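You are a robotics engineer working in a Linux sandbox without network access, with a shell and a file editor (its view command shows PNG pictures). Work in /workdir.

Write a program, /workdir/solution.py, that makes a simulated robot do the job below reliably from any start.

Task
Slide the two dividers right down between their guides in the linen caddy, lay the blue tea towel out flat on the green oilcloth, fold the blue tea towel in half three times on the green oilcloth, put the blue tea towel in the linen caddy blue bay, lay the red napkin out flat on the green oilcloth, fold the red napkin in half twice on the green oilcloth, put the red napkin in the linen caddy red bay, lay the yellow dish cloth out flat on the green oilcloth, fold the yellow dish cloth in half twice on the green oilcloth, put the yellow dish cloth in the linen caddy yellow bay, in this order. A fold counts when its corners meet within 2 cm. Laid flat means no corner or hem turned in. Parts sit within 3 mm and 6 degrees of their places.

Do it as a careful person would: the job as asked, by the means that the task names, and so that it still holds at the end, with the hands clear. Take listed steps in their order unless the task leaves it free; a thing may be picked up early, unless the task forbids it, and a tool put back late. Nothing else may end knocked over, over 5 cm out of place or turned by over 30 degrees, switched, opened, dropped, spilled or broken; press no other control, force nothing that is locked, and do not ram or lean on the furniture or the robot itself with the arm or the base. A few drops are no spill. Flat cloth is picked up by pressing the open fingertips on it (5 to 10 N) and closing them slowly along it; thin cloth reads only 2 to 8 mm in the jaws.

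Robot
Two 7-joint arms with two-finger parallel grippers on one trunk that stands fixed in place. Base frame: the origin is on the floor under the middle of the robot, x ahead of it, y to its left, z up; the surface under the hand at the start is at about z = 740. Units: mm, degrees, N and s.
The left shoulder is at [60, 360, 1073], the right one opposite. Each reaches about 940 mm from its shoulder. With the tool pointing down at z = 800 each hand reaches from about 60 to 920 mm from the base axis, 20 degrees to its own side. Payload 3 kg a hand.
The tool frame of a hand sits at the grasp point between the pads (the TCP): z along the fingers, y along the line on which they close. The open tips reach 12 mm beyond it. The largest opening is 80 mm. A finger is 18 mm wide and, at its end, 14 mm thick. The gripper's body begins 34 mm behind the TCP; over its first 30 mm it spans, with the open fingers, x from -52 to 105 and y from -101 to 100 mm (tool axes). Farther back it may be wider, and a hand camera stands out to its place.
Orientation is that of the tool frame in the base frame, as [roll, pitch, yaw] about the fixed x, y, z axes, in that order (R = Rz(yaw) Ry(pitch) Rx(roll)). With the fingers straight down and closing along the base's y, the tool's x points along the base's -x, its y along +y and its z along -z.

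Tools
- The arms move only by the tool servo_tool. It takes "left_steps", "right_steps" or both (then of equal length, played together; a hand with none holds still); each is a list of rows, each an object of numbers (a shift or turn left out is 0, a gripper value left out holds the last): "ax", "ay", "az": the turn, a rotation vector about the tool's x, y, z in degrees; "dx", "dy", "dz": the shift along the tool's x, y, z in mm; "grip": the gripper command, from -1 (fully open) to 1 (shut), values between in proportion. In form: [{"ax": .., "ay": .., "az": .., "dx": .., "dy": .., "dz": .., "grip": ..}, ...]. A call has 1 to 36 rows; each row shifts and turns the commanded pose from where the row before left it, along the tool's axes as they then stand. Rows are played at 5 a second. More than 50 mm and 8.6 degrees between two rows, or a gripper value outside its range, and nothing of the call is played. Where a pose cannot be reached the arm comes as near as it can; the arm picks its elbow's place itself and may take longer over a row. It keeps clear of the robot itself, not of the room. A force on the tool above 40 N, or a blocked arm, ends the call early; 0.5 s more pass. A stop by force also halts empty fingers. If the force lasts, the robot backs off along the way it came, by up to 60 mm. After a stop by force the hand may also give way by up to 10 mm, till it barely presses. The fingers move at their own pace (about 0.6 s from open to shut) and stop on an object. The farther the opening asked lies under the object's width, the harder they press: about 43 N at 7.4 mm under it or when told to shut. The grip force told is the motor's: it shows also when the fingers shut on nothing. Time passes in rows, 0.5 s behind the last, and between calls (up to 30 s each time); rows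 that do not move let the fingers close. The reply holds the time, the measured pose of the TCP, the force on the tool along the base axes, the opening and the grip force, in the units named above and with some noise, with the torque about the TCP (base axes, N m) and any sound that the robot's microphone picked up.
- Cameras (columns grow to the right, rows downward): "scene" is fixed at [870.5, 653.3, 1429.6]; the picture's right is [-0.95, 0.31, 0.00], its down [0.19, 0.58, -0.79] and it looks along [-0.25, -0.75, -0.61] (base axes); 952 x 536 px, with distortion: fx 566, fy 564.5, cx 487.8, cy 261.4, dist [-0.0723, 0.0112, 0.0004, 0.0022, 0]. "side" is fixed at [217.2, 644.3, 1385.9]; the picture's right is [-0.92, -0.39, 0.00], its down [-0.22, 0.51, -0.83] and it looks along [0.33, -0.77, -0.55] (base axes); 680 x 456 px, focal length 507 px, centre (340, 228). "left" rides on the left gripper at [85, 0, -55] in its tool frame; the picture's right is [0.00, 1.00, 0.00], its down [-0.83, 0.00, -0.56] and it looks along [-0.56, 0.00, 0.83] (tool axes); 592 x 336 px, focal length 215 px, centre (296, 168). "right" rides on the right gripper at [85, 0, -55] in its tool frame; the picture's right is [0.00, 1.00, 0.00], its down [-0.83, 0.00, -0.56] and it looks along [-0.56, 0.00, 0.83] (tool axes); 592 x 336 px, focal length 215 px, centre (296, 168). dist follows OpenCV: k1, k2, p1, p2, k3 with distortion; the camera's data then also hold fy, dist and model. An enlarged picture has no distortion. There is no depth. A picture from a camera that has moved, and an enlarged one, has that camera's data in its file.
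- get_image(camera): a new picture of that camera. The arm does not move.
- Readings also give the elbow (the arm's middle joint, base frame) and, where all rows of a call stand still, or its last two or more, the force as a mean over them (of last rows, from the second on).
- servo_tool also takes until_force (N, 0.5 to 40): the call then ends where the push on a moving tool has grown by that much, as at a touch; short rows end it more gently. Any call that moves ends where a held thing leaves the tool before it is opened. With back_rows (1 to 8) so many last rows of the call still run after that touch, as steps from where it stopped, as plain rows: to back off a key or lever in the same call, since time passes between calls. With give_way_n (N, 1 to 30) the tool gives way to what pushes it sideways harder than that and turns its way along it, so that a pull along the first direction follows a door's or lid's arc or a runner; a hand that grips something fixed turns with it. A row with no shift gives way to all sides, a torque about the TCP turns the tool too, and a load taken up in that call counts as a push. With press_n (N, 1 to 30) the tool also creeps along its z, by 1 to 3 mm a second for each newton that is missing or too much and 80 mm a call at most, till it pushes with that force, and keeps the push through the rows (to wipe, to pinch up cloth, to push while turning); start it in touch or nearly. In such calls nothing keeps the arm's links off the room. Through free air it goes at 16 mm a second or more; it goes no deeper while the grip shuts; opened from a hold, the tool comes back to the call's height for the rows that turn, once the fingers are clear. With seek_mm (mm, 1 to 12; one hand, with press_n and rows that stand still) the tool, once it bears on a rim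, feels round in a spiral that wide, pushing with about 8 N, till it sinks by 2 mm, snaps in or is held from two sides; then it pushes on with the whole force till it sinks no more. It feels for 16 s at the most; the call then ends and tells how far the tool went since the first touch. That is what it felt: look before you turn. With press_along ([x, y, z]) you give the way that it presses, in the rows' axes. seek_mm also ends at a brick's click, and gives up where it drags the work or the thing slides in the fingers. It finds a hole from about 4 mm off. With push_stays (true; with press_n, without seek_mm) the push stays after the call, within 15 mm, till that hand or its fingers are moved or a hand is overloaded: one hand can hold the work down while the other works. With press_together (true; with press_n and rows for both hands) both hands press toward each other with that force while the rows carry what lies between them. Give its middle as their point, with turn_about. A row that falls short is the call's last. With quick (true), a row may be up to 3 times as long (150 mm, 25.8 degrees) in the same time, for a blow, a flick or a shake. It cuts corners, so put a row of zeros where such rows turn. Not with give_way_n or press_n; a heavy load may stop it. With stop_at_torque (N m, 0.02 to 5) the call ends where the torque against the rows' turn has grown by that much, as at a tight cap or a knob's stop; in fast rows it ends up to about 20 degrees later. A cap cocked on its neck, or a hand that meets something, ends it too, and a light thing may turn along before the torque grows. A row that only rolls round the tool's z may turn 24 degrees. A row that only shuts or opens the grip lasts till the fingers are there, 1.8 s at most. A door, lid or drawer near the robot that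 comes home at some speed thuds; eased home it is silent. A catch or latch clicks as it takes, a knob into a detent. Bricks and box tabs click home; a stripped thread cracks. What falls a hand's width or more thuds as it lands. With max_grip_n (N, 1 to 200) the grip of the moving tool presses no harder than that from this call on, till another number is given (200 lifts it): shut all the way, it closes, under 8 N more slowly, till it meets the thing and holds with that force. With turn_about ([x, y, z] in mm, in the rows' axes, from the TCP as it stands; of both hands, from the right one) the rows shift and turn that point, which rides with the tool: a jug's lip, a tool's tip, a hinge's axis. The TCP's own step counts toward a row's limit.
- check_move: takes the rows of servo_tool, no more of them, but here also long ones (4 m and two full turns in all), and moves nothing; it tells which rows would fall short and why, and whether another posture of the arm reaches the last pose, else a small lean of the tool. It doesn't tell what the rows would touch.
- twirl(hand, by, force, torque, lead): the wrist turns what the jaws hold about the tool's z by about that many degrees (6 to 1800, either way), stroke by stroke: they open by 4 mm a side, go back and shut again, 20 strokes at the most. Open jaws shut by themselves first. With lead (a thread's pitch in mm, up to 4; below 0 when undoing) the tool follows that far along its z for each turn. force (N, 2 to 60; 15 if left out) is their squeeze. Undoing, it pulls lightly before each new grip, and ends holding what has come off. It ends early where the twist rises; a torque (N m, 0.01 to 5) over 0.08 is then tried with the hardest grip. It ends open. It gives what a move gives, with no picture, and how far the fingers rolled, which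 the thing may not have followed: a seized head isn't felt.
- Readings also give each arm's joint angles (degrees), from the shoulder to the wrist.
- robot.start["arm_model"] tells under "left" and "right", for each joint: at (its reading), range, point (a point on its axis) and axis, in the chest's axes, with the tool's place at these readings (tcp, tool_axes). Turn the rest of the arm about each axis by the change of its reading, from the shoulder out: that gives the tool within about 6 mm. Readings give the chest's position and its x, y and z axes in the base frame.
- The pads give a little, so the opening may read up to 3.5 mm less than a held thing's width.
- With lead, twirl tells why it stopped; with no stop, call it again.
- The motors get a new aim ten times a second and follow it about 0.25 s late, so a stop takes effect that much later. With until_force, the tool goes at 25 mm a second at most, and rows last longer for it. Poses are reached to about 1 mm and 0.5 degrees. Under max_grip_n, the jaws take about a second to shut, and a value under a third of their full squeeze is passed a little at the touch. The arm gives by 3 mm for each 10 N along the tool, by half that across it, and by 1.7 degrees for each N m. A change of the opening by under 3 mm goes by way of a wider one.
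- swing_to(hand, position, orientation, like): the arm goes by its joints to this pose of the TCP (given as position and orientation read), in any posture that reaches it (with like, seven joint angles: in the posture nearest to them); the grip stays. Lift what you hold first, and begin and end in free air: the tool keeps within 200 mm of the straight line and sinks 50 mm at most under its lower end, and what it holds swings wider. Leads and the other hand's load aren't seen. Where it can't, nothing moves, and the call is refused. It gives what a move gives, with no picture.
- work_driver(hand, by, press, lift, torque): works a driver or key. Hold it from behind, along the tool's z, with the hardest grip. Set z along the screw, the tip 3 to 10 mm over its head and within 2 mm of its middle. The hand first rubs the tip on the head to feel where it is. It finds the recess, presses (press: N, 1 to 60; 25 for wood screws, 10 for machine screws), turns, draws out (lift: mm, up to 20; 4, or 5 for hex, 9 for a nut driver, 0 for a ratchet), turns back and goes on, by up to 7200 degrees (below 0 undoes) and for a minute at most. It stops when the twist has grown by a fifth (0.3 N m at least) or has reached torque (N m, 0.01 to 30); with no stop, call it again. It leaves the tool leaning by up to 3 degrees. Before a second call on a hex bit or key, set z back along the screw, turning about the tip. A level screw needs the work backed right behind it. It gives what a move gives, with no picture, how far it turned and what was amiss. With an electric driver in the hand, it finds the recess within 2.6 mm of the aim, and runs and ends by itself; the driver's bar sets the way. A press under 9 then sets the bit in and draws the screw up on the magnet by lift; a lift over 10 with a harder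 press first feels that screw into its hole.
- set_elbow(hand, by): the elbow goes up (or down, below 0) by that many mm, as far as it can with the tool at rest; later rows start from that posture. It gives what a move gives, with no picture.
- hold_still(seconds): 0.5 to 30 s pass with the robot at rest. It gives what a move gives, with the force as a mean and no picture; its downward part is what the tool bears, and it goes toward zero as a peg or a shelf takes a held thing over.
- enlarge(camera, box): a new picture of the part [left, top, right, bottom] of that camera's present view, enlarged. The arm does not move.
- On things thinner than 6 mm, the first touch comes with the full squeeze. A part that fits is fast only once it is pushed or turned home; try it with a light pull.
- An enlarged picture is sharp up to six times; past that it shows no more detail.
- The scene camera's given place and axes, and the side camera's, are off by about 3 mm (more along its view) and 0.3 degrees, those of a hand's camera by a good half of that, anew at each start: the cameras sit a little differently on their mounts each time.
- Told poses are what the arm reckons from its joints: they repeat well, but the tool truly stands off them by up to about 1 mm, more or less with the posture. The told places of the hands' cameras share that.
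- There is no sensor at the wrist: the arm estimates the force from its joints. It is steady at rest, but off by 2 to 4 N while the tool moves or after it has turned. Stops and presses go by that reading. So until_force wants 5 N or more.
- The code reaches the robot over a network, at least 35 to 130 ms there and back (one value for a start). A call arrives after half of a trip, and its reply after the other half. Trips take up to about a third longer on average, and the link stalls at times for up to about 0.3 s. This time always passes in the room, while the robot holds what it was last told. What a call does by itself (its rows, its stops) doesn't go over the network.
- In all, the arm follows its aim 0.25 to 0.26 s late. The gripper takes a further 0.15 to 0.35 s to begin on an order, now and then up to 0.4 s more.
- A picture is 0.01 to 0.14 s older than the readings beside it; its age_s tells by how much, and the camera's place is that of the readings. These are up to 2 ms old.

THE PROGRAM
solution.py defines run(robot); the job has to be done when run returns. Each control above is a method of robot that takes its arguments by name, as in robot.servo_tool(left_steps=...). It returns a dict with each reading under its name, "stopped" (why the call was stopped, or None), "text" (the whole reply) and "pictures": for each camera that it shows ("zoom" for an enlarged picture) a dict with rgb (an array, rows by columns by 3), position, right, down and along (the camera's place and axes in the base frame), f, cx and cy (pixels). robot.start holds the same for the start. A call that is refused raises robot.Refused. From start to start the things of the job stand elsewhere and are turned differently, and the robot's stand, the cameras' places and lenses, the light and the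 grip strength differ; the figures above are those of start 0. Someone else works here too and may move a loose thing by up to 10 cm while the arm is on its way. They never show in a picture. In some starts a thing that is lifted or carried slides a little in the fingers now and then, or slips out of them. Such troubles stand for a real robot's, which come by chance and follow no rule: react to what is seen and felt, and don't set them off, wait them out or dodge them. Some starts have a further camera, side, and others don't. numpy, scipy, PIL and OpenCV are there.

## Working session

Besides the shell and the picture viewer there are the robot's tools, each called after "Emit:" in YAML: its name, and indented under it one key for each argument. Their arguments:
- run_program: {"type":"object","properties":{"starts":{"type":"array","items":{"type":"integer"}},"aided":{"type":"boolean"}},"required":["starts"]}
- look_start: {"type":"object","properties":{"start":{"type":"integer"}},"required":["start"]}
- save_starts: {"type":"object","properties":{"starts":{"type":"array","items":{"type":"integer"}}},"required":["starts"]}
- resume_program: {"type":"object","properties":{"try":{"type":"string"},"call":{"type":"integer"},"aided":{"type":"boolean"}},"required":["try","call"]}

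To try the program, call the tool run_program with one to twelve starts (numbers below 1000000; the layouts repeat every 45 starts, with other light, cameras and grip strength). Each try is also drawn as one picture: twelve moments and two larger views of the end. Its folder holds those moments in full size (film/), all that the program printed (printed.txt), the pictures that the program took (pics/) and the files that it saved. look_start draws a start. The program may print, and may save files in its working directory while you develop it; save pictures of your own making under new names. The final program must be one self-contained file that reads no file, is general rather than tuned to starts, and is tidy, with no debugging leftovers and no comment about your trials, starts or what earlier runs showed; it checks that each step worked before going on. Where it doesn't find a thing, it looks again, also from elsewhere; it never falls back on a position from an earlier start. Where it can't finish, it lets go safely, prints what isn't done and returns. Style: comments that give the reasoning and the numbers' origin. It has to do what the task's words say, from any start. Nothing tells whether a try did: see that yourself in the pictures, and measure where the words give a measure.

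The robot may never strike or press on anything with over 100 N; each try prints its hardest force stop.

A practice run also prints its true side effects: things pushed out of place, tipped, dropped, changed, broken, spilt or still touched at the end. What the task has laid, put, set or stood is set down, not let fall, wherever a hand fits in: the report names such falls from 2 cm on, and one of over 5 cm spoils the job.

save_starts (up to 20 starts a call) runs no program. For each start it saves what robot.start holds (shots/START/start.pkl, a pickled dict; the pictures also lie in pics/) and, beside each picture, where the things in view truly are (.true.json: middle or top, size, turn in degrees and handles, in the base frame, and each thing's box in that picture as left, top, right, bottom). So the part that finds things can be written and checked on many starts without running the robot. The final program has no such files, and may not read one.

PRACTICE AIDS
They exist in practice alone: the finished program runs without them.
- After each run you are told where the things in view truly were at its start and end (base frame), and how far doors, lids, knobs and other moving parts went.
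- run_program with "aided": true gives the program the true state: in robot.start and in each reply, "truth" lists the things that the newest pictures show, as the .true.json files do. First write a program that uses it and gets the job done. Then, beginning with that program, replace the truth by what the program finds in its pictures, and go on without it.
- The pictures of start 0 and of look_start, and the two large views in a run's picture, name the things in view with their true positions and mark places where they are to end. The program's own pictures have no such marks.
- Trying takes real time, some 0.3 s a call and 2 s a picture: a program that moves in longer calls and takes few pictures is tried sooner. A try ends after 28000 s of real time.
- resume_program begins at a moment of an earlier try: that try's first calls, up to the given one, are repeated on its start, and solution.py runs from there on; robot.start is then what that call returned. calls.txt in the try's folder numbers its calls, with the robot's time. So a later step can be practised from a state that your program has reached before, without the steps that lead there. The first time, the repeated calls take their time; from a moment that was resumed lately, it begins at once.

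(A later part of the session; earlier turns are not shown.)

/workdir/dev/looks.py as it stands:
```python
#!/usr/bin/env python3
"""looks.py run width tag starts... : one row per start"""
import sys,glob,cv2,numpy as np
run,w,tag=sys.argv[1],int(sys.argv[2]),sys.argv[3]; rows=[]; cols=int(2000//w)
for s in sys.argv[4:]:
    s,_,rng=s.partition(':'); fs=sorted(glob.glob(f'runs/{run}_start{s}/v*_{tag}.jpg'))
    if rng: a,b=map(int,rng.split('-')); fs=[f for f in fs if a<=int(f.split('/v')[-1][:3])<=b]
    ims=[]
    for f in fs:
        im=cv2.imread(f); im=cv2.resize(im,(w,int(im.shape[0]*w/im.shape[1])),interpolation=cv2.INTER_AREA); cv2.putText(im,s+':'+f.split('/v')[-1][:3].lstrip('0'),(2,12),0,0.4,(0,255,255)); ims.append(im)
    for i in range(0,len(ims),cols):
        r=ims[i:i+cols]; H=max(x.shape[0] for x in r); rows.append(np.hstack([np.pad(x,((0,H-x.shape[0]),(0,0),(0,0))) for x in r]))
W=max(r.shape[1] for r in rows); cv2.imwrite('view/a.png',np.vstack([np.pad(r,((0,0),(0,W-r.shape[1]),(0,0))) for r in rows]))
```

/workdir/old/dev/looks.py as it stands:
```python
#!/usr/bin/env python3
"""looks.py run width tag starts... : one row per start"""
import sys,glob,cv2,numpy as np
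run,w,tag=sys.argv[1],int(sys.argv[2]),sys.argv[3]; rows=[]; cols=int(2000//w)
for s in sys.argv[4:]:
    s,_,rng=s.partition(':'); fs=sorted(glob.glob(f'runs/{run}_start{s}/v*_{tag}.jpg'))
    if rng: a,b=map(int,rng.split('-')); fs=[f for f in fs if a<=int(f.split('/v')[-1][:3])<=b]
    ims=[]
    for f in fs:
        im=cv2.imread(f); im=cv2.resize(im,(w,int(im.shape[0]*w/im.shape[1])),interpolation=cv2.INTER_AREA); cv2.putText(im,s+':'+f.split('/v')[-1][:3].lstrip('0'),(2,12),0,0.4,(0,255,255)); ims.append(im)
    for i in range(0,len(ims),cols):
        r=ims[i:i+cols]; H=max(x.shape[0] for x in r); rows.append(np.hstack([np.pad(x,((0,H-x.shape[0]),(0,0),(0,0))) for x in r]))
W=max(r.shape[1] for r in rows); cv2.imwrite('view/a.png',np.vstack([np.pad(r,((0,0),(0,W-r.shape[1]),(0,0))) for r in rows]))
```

```bash
cd /workdir; cut -c1-290 runs/024_start29/log.txt | grep -v "elbow" | grep -A1 -B1 -E "STRIP" ; grep -v -E "look|elbow" runs/024_start29/log.txt | cut -c1-290; python3 dev/looks.py 024 330 t 29:1-16 29:17-99
```

```text
[66 t=270 r=227] look 15 0.44 own [[569,-198,747],[561,-167,741],[575,106,741],[553,62,741]] open 0.45 top 767.0
[68 t=270 r=227] STRIP
[70 t=270 r=228] look 17 0.44 own [[569,-198,747],[561,-167,741],[575,106,741],[553,62,741]] open 0.45 top 767.0
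[15 t=181 r=36] M1 G50 P7 z [1.9 2.2]>[1.9 2.2] gaps [2.3, 10.8] dt 8.0 moved [[19,-1],[-19,-1],[-17,0],[23,-1]] back [[0,3],[-13,0],[-5,-5],[2,-1]]
[27 t=205 r=84] M1 G64 P7 z [1.8 3. ]>[1.9 2.3] gaps [2.3, 3.0] dt 8.0 moved [[24,-3],[-28,3],[-42,6],[25,0]] back [[6,1],[1,2],[-2,0],[1,-2]]
[39 t=224 r=127] M1 G50 P12 z [1.8 2.3]>[1.9 2.2] gaps [11.0, 1.9] dt 8.1 moved [[10,-4],[-16,-3],[-16,1],[17,0]] back [[-12,8],[-15,-2],[-16,0],[-2,0]]
[51 t=243 r=163] M1 G64 P12 z [1.7 2.2]>[1.9 2.1] gaps [2.9, 3.2] dt 8.4 moved [[28,-9],[-24,0],[-29,2],[29,4]] back [[15,-4],[4,0],[3,-1],[10,1]]
[59 t=259 r=195] G56 P10 z [2.  2.8]>[2.1 2.1] gaps [2.7, 2.9] dt 9.9
[68 t=270 r=227] STRIP
[82 t=283 r=248] M2 0.5 G60 P7 z [9.4]>[3.6] gaps [0.0] dt 2.8 0.0 moved [[-1,0],[0,0],[-1,0],[0,0]] up [[0,0,0],[0,0,0],[-1,0,0],[0,0,0]] back [[0,0],[0,0],[-1,0],[0,0]]
[97 t=301 r=284] M2 0.5 G60 P12 z [5.2]>[2.4] gaps [8.6] dt 3.5 2.7 moved [[1,20],[1,20],[-3,-18],[-2,-17]] up [[0,29,0],[0,30,0],[2,-26,0],[0,-22,0]] back [[-4,-1],[0,1],[0,-3],[0,0]]
[108 t=315 r=310] STOP servo_tool row 3 (right hand): the force on the tool passed its limit at 40 N  [545, 338, 1136] [-3, 2, 5, 104, 1, 97, 2] [519, -47, 755] [34, 34, 1, 124, -1, 22, 37]
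[108 t=315 r=310] Traceback (most recent call last):
  File "solution.py", line 1185, in run
    try: main(robot)
         ~~~~^^^^^^^
  File "solution.py", line 1181, in main
    a.move({h:a.stance(h).moved(UP*-32)},speed=60); unpinch([h],G,press); tipshot(b,[h])
    ~~~~~~^^^^^^^^^^^^^^^^^^^^^^^^^^^^^^^^^^^^^^^^
  File "solution.py", line 319, in move
    self.follow(self.route([(goal, speed) for goal in goals]), gap)
    ~~~~~~~~~~~^^^^^^^^^^^^^^^^^^^^^^^^^^^^^^^^^^^^^^^^^^^^^^^^^^^^
  File "solution.py", line 299, in follow
    raise Trouble(stopped)
<run_path>.Trouble: stopped in row 3 (right hand): the force on the tool passed its limit at 40 N (the readings are from after the stop); the commanded pose is now the measured one
```

View /workdir/view/a.png

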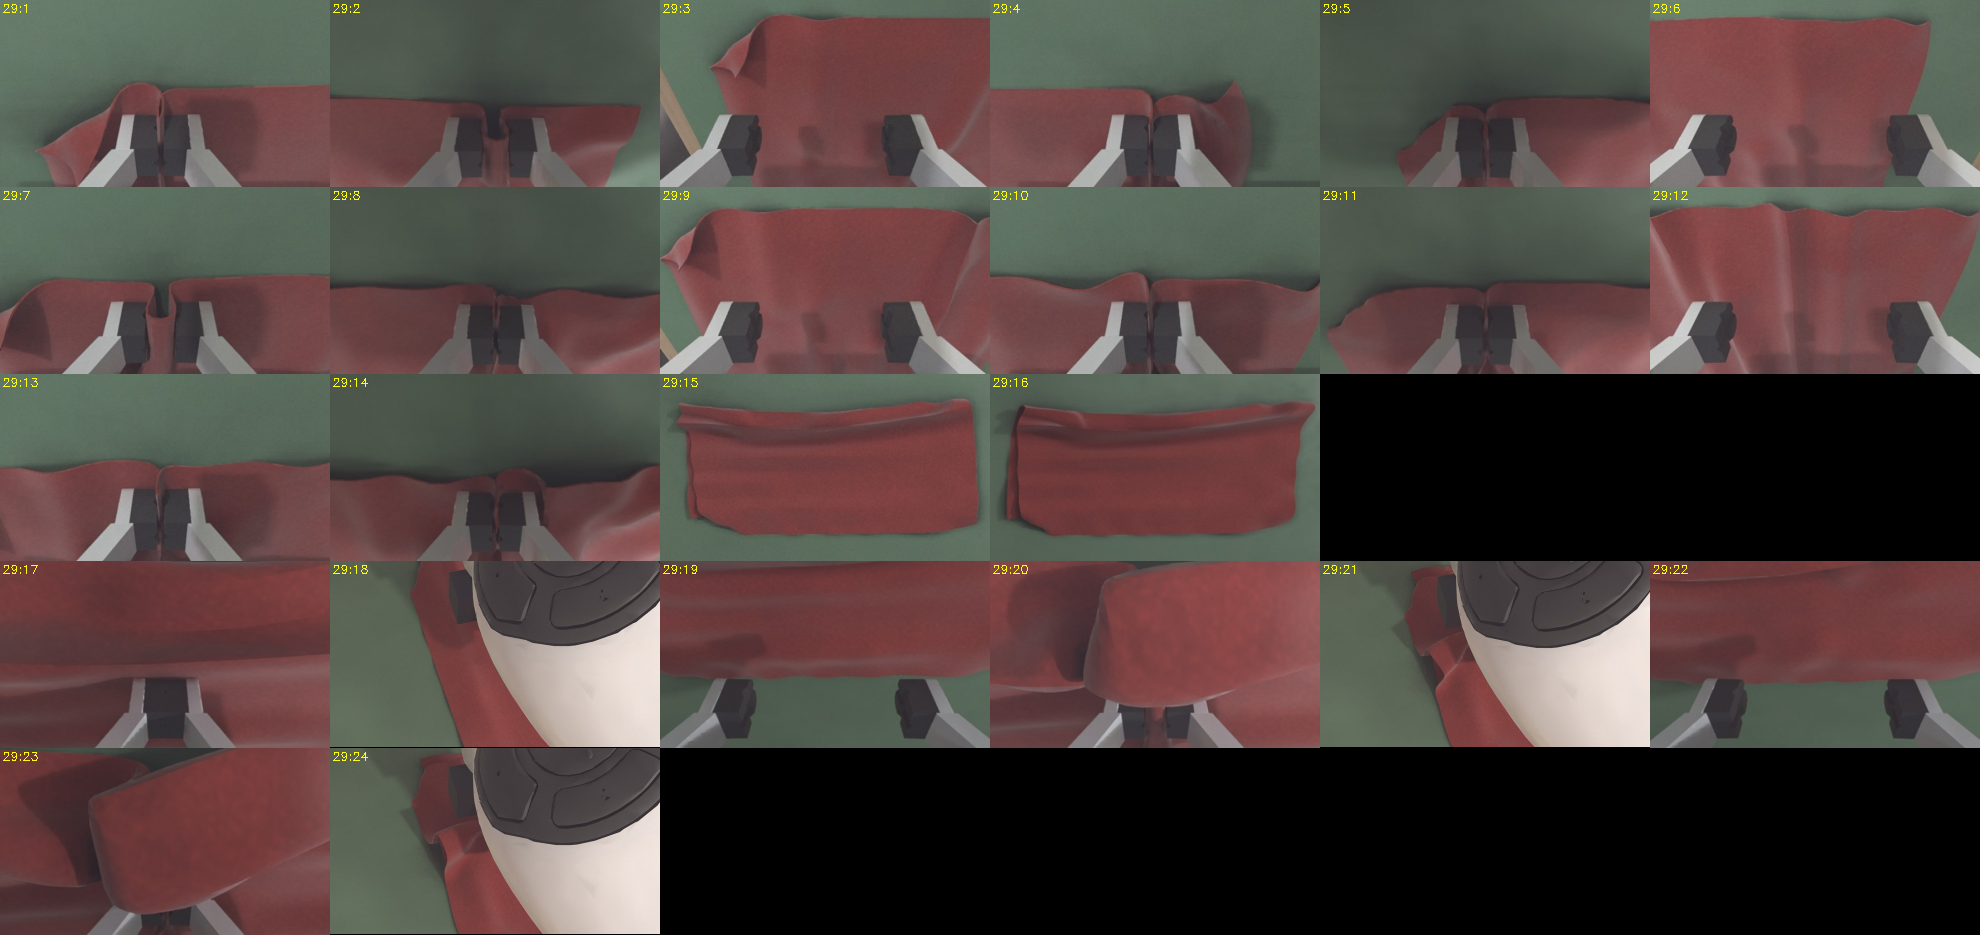

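```bash
cd /workdir && python3 dev/looks.py 020 333 look 7:1-6 16:1-5 29:1-6 2:1-6 16:31-36
```

```text
(no output)
```

View /workdir/view/a.png

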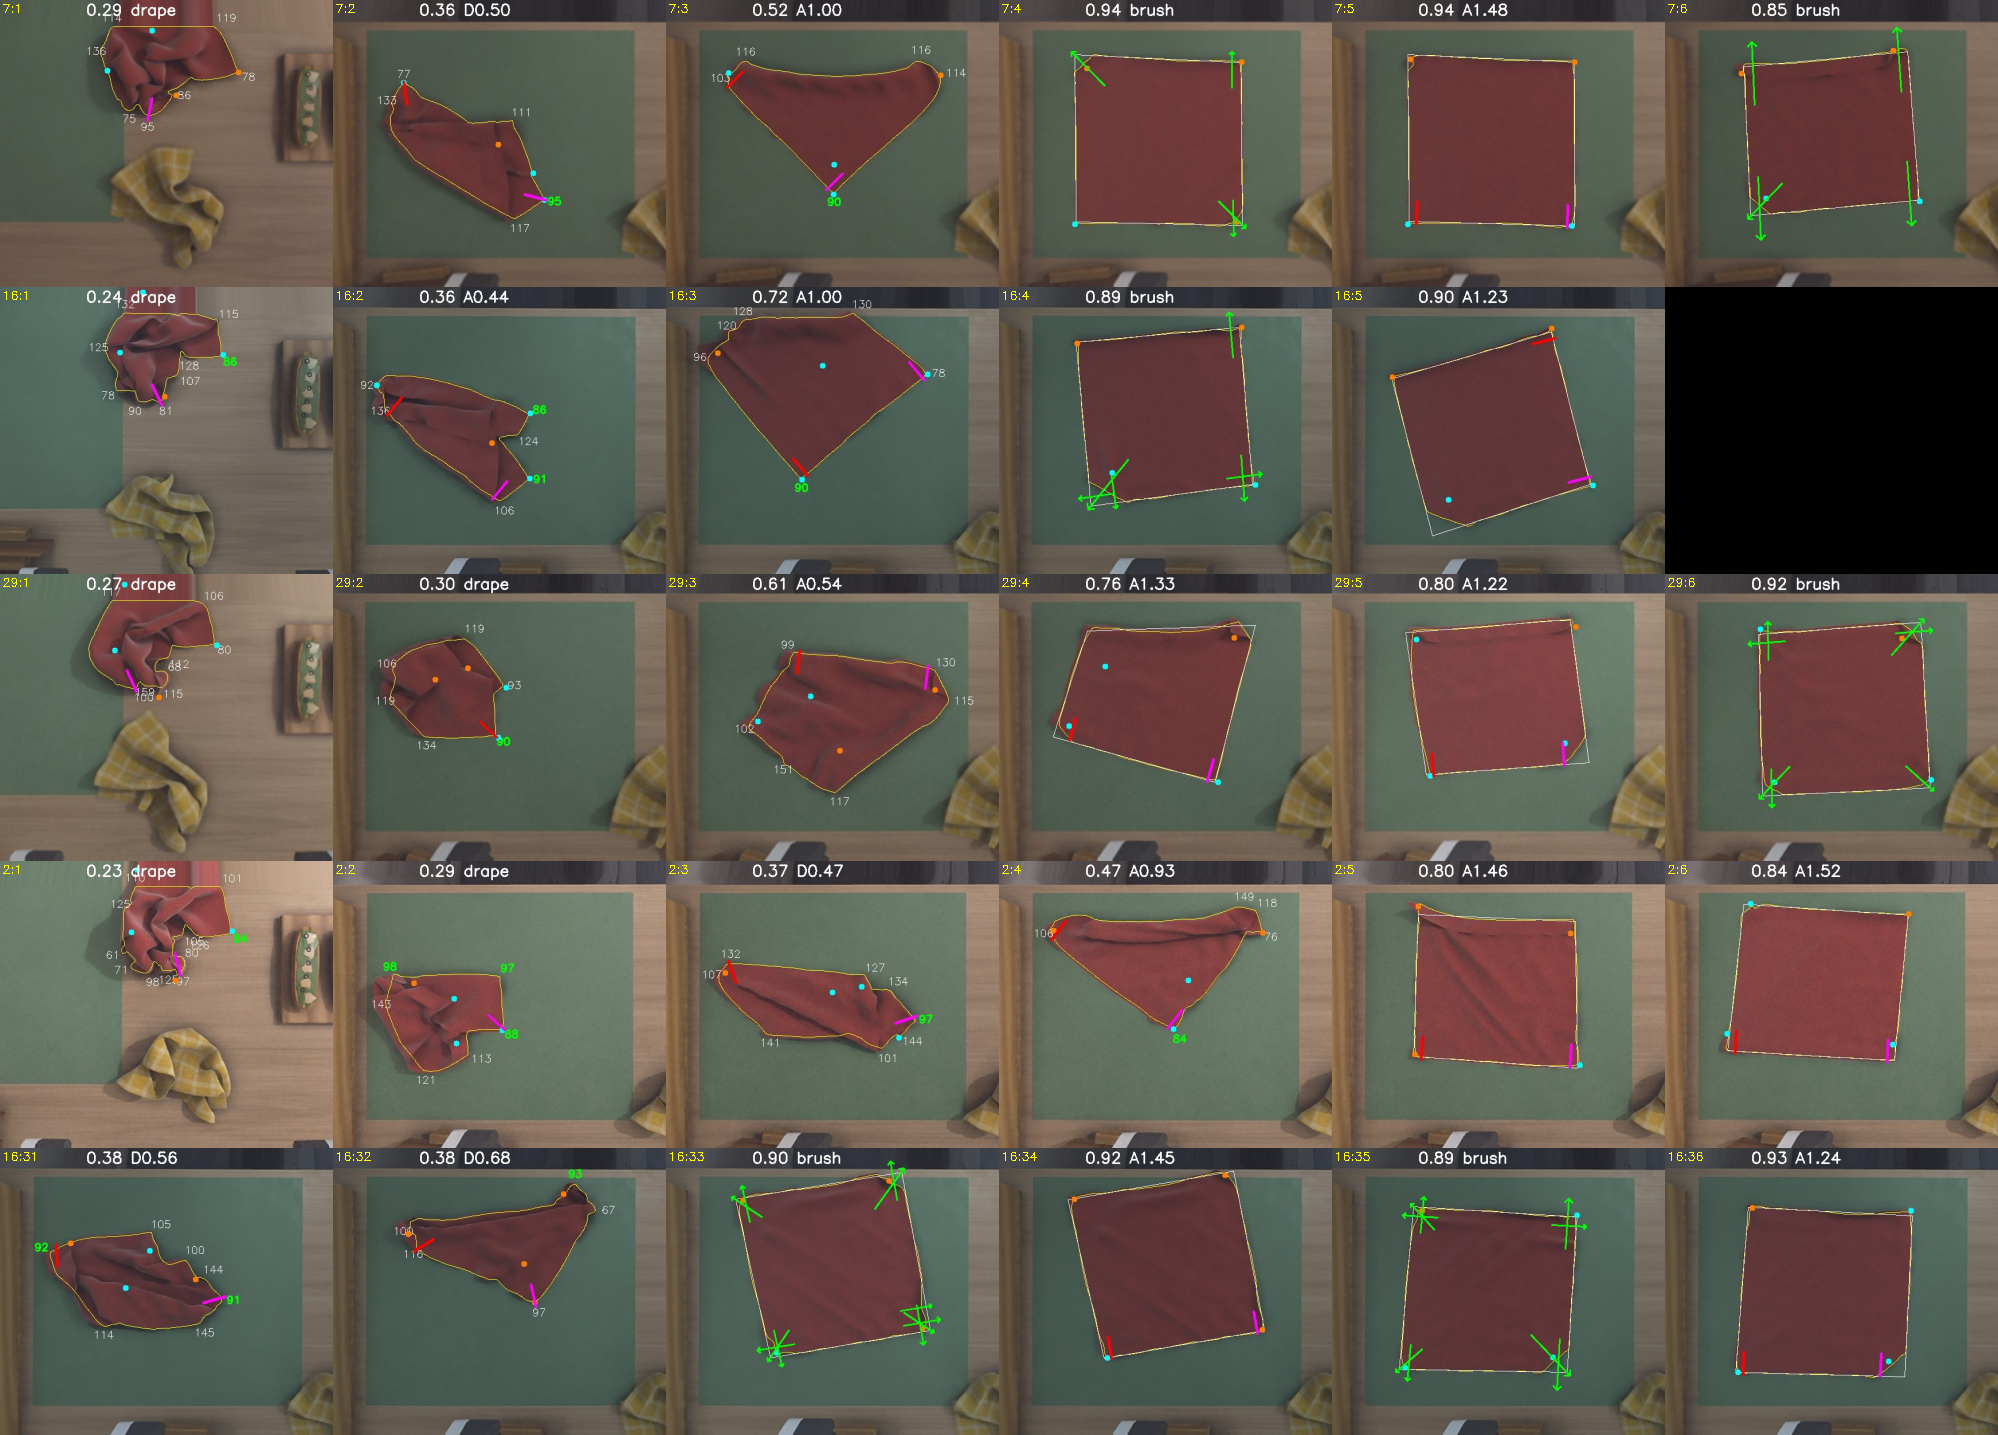

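```bash
cd /workdir; ls; ls src dev runs | head -120; cat src/10_head.py src/20_arms.py
```

```text
__pycache__
dev
old
pics
runs
shots
solution.py
src
start0
view
dev:
an20.py
an21.py
an22.py
an23.py
an24.py
base0.py
bx.sh
col.py
col2.py
col3.py
dbg.py
e1.py
e10.py
e11.py
e12.py
e13.py
e14.py
e15.py
e16.py
e2.py
e3.py
e4.py
e5.py
e6.py
e7.py
e8.py
e9.py
fake.py
looks.py
mk.py
mont.py
off1.py
ortho.py
ov.py
show.sh
x_common.py
x_div.py
x_fold.py
x_see.py

runs:
004_start0
005_start0
006_start0
006_start2
006_start3
007_start0
007_start1
007_start2
007_start3
007_start4
007_start5
008_start0
008_start1
008_start2
008_start3
008_start4
008_start5
009_start0
009_start1
009_start2
009_start3
009_start4
009_start5
009_start6
009_start7
009_start8
009_start9
010_start3
011_start3
012_start3
013_start3
014_start2
015_start0
016_start0
016_start1
016_start10
016_start11
016_start2
016_start3
016_start4
016_start5
016_start9
017_start1
018_start1
019_start1
020_start12
020_start15
020_start16
020_start18
020_start2
020_start20
020_start23
020_start29
020_start3
020_start37
020_start5
020_start7
021_start29
022_start29
023_start29
024_start29

src:
10_head.py
20_arms.py
30_vision.py
40_shape.py
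50_bench.py
60_spread.py
import itertools
import math
from collections import namedtuple

import cv2
import numpy as np
from scipy import ndimage, optimize
from scipy.spatial.transform import Rotation

HANDS = ("left", "right")
OTHER = {"left": "right", "right": "left"}
SIDE = {"left": 1.0, "right": -1.0}         # the sign of y on each hand's own side
UP = np.array([0.0, 0.0, 1.0])

TABLE = 740.0                               # height of the table top, as given
TOUCH = TABLE + 12.0                        # height of the TCP with the finger tips on the table
LAYER = 2.0                                 # what one layer of cloth reads in the jaws


class Trouble(Exception):
    """A step did not go as planned; the caller tries again or gives up."""


def vec(*values):
    return np.array(values, float)


def unit(v):
    return v / max(np.linalg.norm(v), 1e-9)


def dist(a, b):
    return float(np.linalg.norm(np.asarray(a, float) - b))


def heading(v):
    return math.degrees(math.atan2(v[1], v[0]))


def toward(angle):
    return vec(math.cos(math.radians(angle)), math.sin(math.radians(angle)))


def left_of(v):
    return vec(-v[1], v[0])


def turned(v, angle):
    cos, sin = toward(angle)
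    return cos * v + sin * left_of(v)


def wrap(angle, about=0.0, period=360.0):
    return (angle - about + period / 2) % period - period / 2 + about


def at(xy, z):
    return vec(xy[0], xy[1], z)


def eased(share):
    return share * share * (3.0 - 2.0 * share)


def tilt(lean):
    """The rotation that swings downward fingers toward the level direction `lean` (degrees)."""
    return cv2.Rodrigues(np.radians([lean[1], -lean[0], 0.0]))[0]


class Stance:
    """A pose with the fingers down, in numbers that can be blended without losing whole turns.
    The jaws close across the heading `yaw`, and the hand's camera sits opposite to it."""

    def __init__(self, spot, yaw=0.0, lean=(0.0, 0.0)):
        self.spot, self.yaw, self.lean = np.asarray(spot, float), yaw, np.asarray(lean, float)
        cos, sin = toward(yaw)
        self.axes = tilt(self.lean) @ [[-cos, -sin, 0], [-sin, cos, 0], [0, 0, -1]]

    @property
    def xy(self):
        return self.spot[:2]

    def carry(self, points):
        """Points of the tool frame in the base frame."""
        return self.spot + np.asarray(points) @ self.axes.T

    def moved(self, shift):
        return Stance(self.spot + np.r_[shift, 0.0][:3], self.yaw, self.lean)

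    def level(self, z):
        return Stance(at(self.spot, z), self.yaw, self.lean)

    def blend(self, other, share):
        return Stance(self.spot + (other.spot - self.spot) * share,
                      self.yaw + (other.yaw - self.yaw) * share,
                      self.lean + (other.lean - self.lean) * share)

    def angle_to(self, other):
        return math.hypot(other.yaw - self.yaw, dist(other.lean, self.lean))


def each(stances, change):
    return {hand: change(stance) for hand, stance in stances.items()}


# ---------------------------------------------------------------------------------------------
# The arms: what they can reach, what they would touch, and how they are moved
# ---------------------------------------------------------------------------------------------

SHOULDER = {"left": vec(60, 360, 1073), "right": vec(60, -360, 1073)}
# From robot.start["arm_model"]: the wrist's centre lies 207 mm behind the TCP and 88 mm off the
# tool's axis, and the elbow's range holds it between 201 and 719 mm from the shoulder.
WRIST_BACK, WRIST_OFF, FOLDED, STRETCHED = 207.0, 88.0, 220.0, 712.0
CAMERA_SEAT = vec(85, 0, -55)

# The hand as balls (x, y, z, radius in the tool frame) round the given outline of its body.
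HAND_BALLS = np.array([[0, -68, -68, 38], [0, -24, -68, 38], [0, 24, -68, 38], [0, 68, -68, 38],
                       [82, 0, -60, 28], [45, 0, -85, 28], [-25, 0, -65, 31], [0, 0, -130, 56],
                       [-45, 40, -135, 42], [0, 0, -200, 58],
                       [0, 0, -255, 55], [0, 28, -12, 24], [0, -28, -12, 24]], float)
# The rim of the hand's underside, which begins 34 mm behind the TCP.
HAND_RIM = np.array([[x, y, -34] for x in (-32, 0, 32) for y in (-101, -50, 50, 101)]
                    + [[105, 22, -34], [105, -22, -34], [68, 0, -34], [-52, 0, -34]], float)


def outward(hand, spot):
    return unit((spot[:2] - SHOULDER[hand][:2]))


def wrist_of(hand, stance):
    """Where the wrist's centre comes when it is swung toward the shoulder, as the arm holds it."""
    axis = stance.axes[:, 2]
    back = stance.spot - WRIST_BACK * axis
    home = SHOULDER[hand] - back
    return back + WRIST_OFF * unit(home - (home @ axis) * axis)


def span_of(hand, stance):
    return dist(wrist_of(hand, stance), SHOULDER[hand])


def roll_of(hand, stance):
    """The last joint's angle, roughly: 0 with the camera on the shoulder's side of the hand."""
    return SIDE[hand] * (stance.yaw - heading(outward(hand, stance.spot - WRIST_BACK * stance.axes[:, 2])))


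def reaches(hand, stance, spare=0.0):
    """The last joint turns from -209 to 119 degrees; a swung elbow uses up some of that."""
    return FOLDED < span_of(hand, stance) < STRETCHED - spare and -170.0 < roll_of(hand, stance) < 100.0


def eased_reach(hand, stance, most=30.0):
    """The same place with the fingers leaning outward or inward as far as the arm needs it;
    a degree of lean moves the wrist by 3.6 mm."""
    lean = 0.0
    for _ in range(4):
        span = span_of(hand, Stance(stance.spot, stance.yaw, stance.lean + lean * outward(hand, stance.spot)))
        lean = np.clip(lean + (span - np.clip(span, FOLDED + 25, STRETCHED - 12)) / 3.2, -most, most)
    return Stance(stance.spot, stance.yaw, stance.lean + lean * outward(hand, stance.spot))


def balls_of(hand, stance):
    """Hand, wrist and forearm as balls in the base frame."""
    wrist = wrist_of(hand, stance)
    inward = unit(SHOULDER[hand] - wrist)
    across = at(unit(-left_of(inward)), 0)
    forearm = unit(inward + 0.45 * UP)
    centres = [wrist, wrist + 75 * across, wrist - 30 * across, wrist + 100 * forearm + 55 * across,
               wrist + 100 * forearm, wrist + 200 * forearm]
    return np.vstack([stance.carry(HAND_BALLS[:, :3]), centres]), np.r_[HAND_BALLS[:, 3], 60, 52, 55, 45, 50, 62]


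def room_between(stances):
    """The gap between the two arms."""
    (a, ra), (b, rb) = (balls_of(hand, stances[hand]) for hand in HANDS)
    return float((np.linalg.norm(a[:, None] - b[None], axis=2) - ra[:, None] - rb[None]).min())


class Arms:
    """Turns stances in the base frame into the rows of servo_tool and keeps the newest readings."""

    ROW = 0.2                               # seconds that a row lasts

    def __init__(self, robot):
        self.robot = robot
        self.state = robot.start

    def call(self, tool, **arguments):
        try:
            reply = getattr(self.robot, tool)(**arguments)
        except self.robot.Refused as refusal:
            raise Trouble(f"{tool} was refused: {refusal}") from refusal
        if "left_position" in reply:
            self.state = reply
        dbg_call(self, tool, reply)                                                         #DBG
        return reply

    def stance(self, hand):
        spot = vec(*self.state[hand + "_position"])
        axes = Rotation.from_euler("xyz", self.state[hand + "_orientation"], degrees=True).as_matrix()
        lean = unit(axes[:2, 2]) * math.degrees(math.acos(min(1.0, -axes[2, 2])))
        yaw = heading(-tilt(lean).T @ axes[:, 0])
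        by_joint = heading(outward(hand, spot)) + SIDE[hand] * self.state[hand + "_joint angles"][6]
        return Stance(spot, wrap(yaw, by_joint), lean)

    def stances(self, hands=HANDS):
        return {hand: self.stance(hand) for hand in hands}

    def gap(self, hand):
        return self.state[hand + "_finger_gap"]

    def force(self, hand):
        return vec(*self.state[hand + "_ft_force"])

    def play(self, tracks, gaps=None, **options):
        """Plays one stance a row for each hand; `gaps` holds one opening, or one for each row.
        Returns why the call was stopped, or None."""
        count = len(next(iter(tracks.values())))
        openings = None if gaps is None else np.broadcast_to(gaps, count)
        last = self.stances(tracks)
        for first in range(0, count, 36):
            steps, quick = {}, False
            for hand, track in tracks.items():
                rows = steps[hand + "_steps"] = []
                for index in range(first, min(count, first + 36)):
                    back = last[hand].axes.T
                    shift = back @ (track[index].spot - last[hand].spot)
                    turn = Rotation.from_matrix(back @ track[index].axes).as_rotvec(degrees=True)
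                    quick |= bool(np.linalg.norm(shift) > 49.5 or np.linalg.norm(turn) > 8.5)
                    rows.append(dict(zip(("dx", "dy", "dz", "ax", "ay", "az"), map(float, np.r_[shift, turn]))))
                    if openings is not None:
                        rows[-1]["grip"] = float(1.0 - openings[index] / 40.0)
                    last[hand] = track[index]
            reply = self.call("servo_tool", **steps, **options, **({"quick": True} if quick else {}))
            if reply["stopped"]:
                return reply["stopped"]
        return None

    def follow(self, tracks, gaps=None, **options):
        """As play, but refuses a way that brings the arms together, and minds a stop."""
        now = self.stances()
        room = min(room_between(now) - 2.0, 8.0)
        for stances in zip(*tracks.values()):
            if room_between({**now, **dict(zip(tracks, stances))}) < room:
                raise Trouble("the arms would meet")
        stopped = self.play(tracks, gaps, **options)
        if stopped:
            raise Trouble(stopped)
        if any(dist(self.stance(hand).spot, track[-1].spot) > 15 for hand, track in tracks.items()):
            say('SHORT', {h: (t[-1].spot, t[-1].yaw, t[-1].lean, self.stance(h).spot, self.state[h + '_joint angles']) for h, t in tracks.items()})   #DBG
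            raise Trouble("an arm fell short")

    def route(self, legs):
        """Straight lines from the present stances; a leg is ({hand: stance}, speed)."""
        last = self.stances({hand for goal, _ in legs for hand in goal})
        tracks = {hand: [] for hand in last}
        for goal, speed in legs:
            goal = {**last, **goal}
            seconds = max(max(dist(goal[hand].spot, last[hand].spot) / speed,
                              last[hand].angle_to(goal[hand]) / 75.0) for hand in last)
            count = max(1, math.ceil(seconds / self.ROW))
            for hand in last:
                tracks[hand] += [last[hand].blend(goal[hand], (row + 1) / count) for row in range(count)]
            last = goal
        return tracks

    def move(self, *goals, speed=500.0, gap=None):
        self.follow(self.route([(goal, speed) for goal in goals]), gap)

    def trace(self, curve, seconds, gaps=None):
        """Follows curve(0..1), which gives {hand: stance}, starting and ending gently."""
        now = self.stances()
        for count in range(max(2, round(seconds / self.ROW)), 60):
            stations = [curve(eased((row + 1) / count)) for row in range(count)]
            if all(dist(a[hand].spot, b[hand].spot) < 120 and a[hand].angle_to(b[hand]) < 17
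                   for a, b in zip([now] + stations, stations) for hand in b):
                break
        self.follow({hand: [station[hand] for station in stations] for hand in stations[0]}, gaps)

    def glide(self, goal, seconds):
        """A straight, gentle move, for hands that carry something."""
        start = self.stances(goal)
        self.trace(lambda share: {hand: start[hand].blend(goal[hand], share) for hand in goal}, seconds)

    def grip(self, hands, gaps, **options):
        """Works the jaws, one row for each opening, with the hands standing still."""
        return self.play({hand: [self.stance(hand)] * len(gaps) for hand in hands}, gaps, **options)

    def raise_elbow(self, hand):
        """Turns of the hand swing the elbow aside bit by bit, toward the wall or the other arm.
        With the third and fifth joints at zero it stands on top again."""
        joints = list(self.state[hand + "_joint angles"])
        if abs(joints[2]) > 14:
            stance = self.stance(hand)
            joints[0], joints[2], joints[4] = -SIDE[hand] * heading(outward(hand, stance.spot)), 0.0, 0.0
            self.call("swing_to", hand=hand, position=list(map(float, stance.spot)), like=joints,
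                      orientation=self.state[hand + "_orientation"])
            say('elbow', hand, self.state[hand + '_joint angles'])                           #DBG
```

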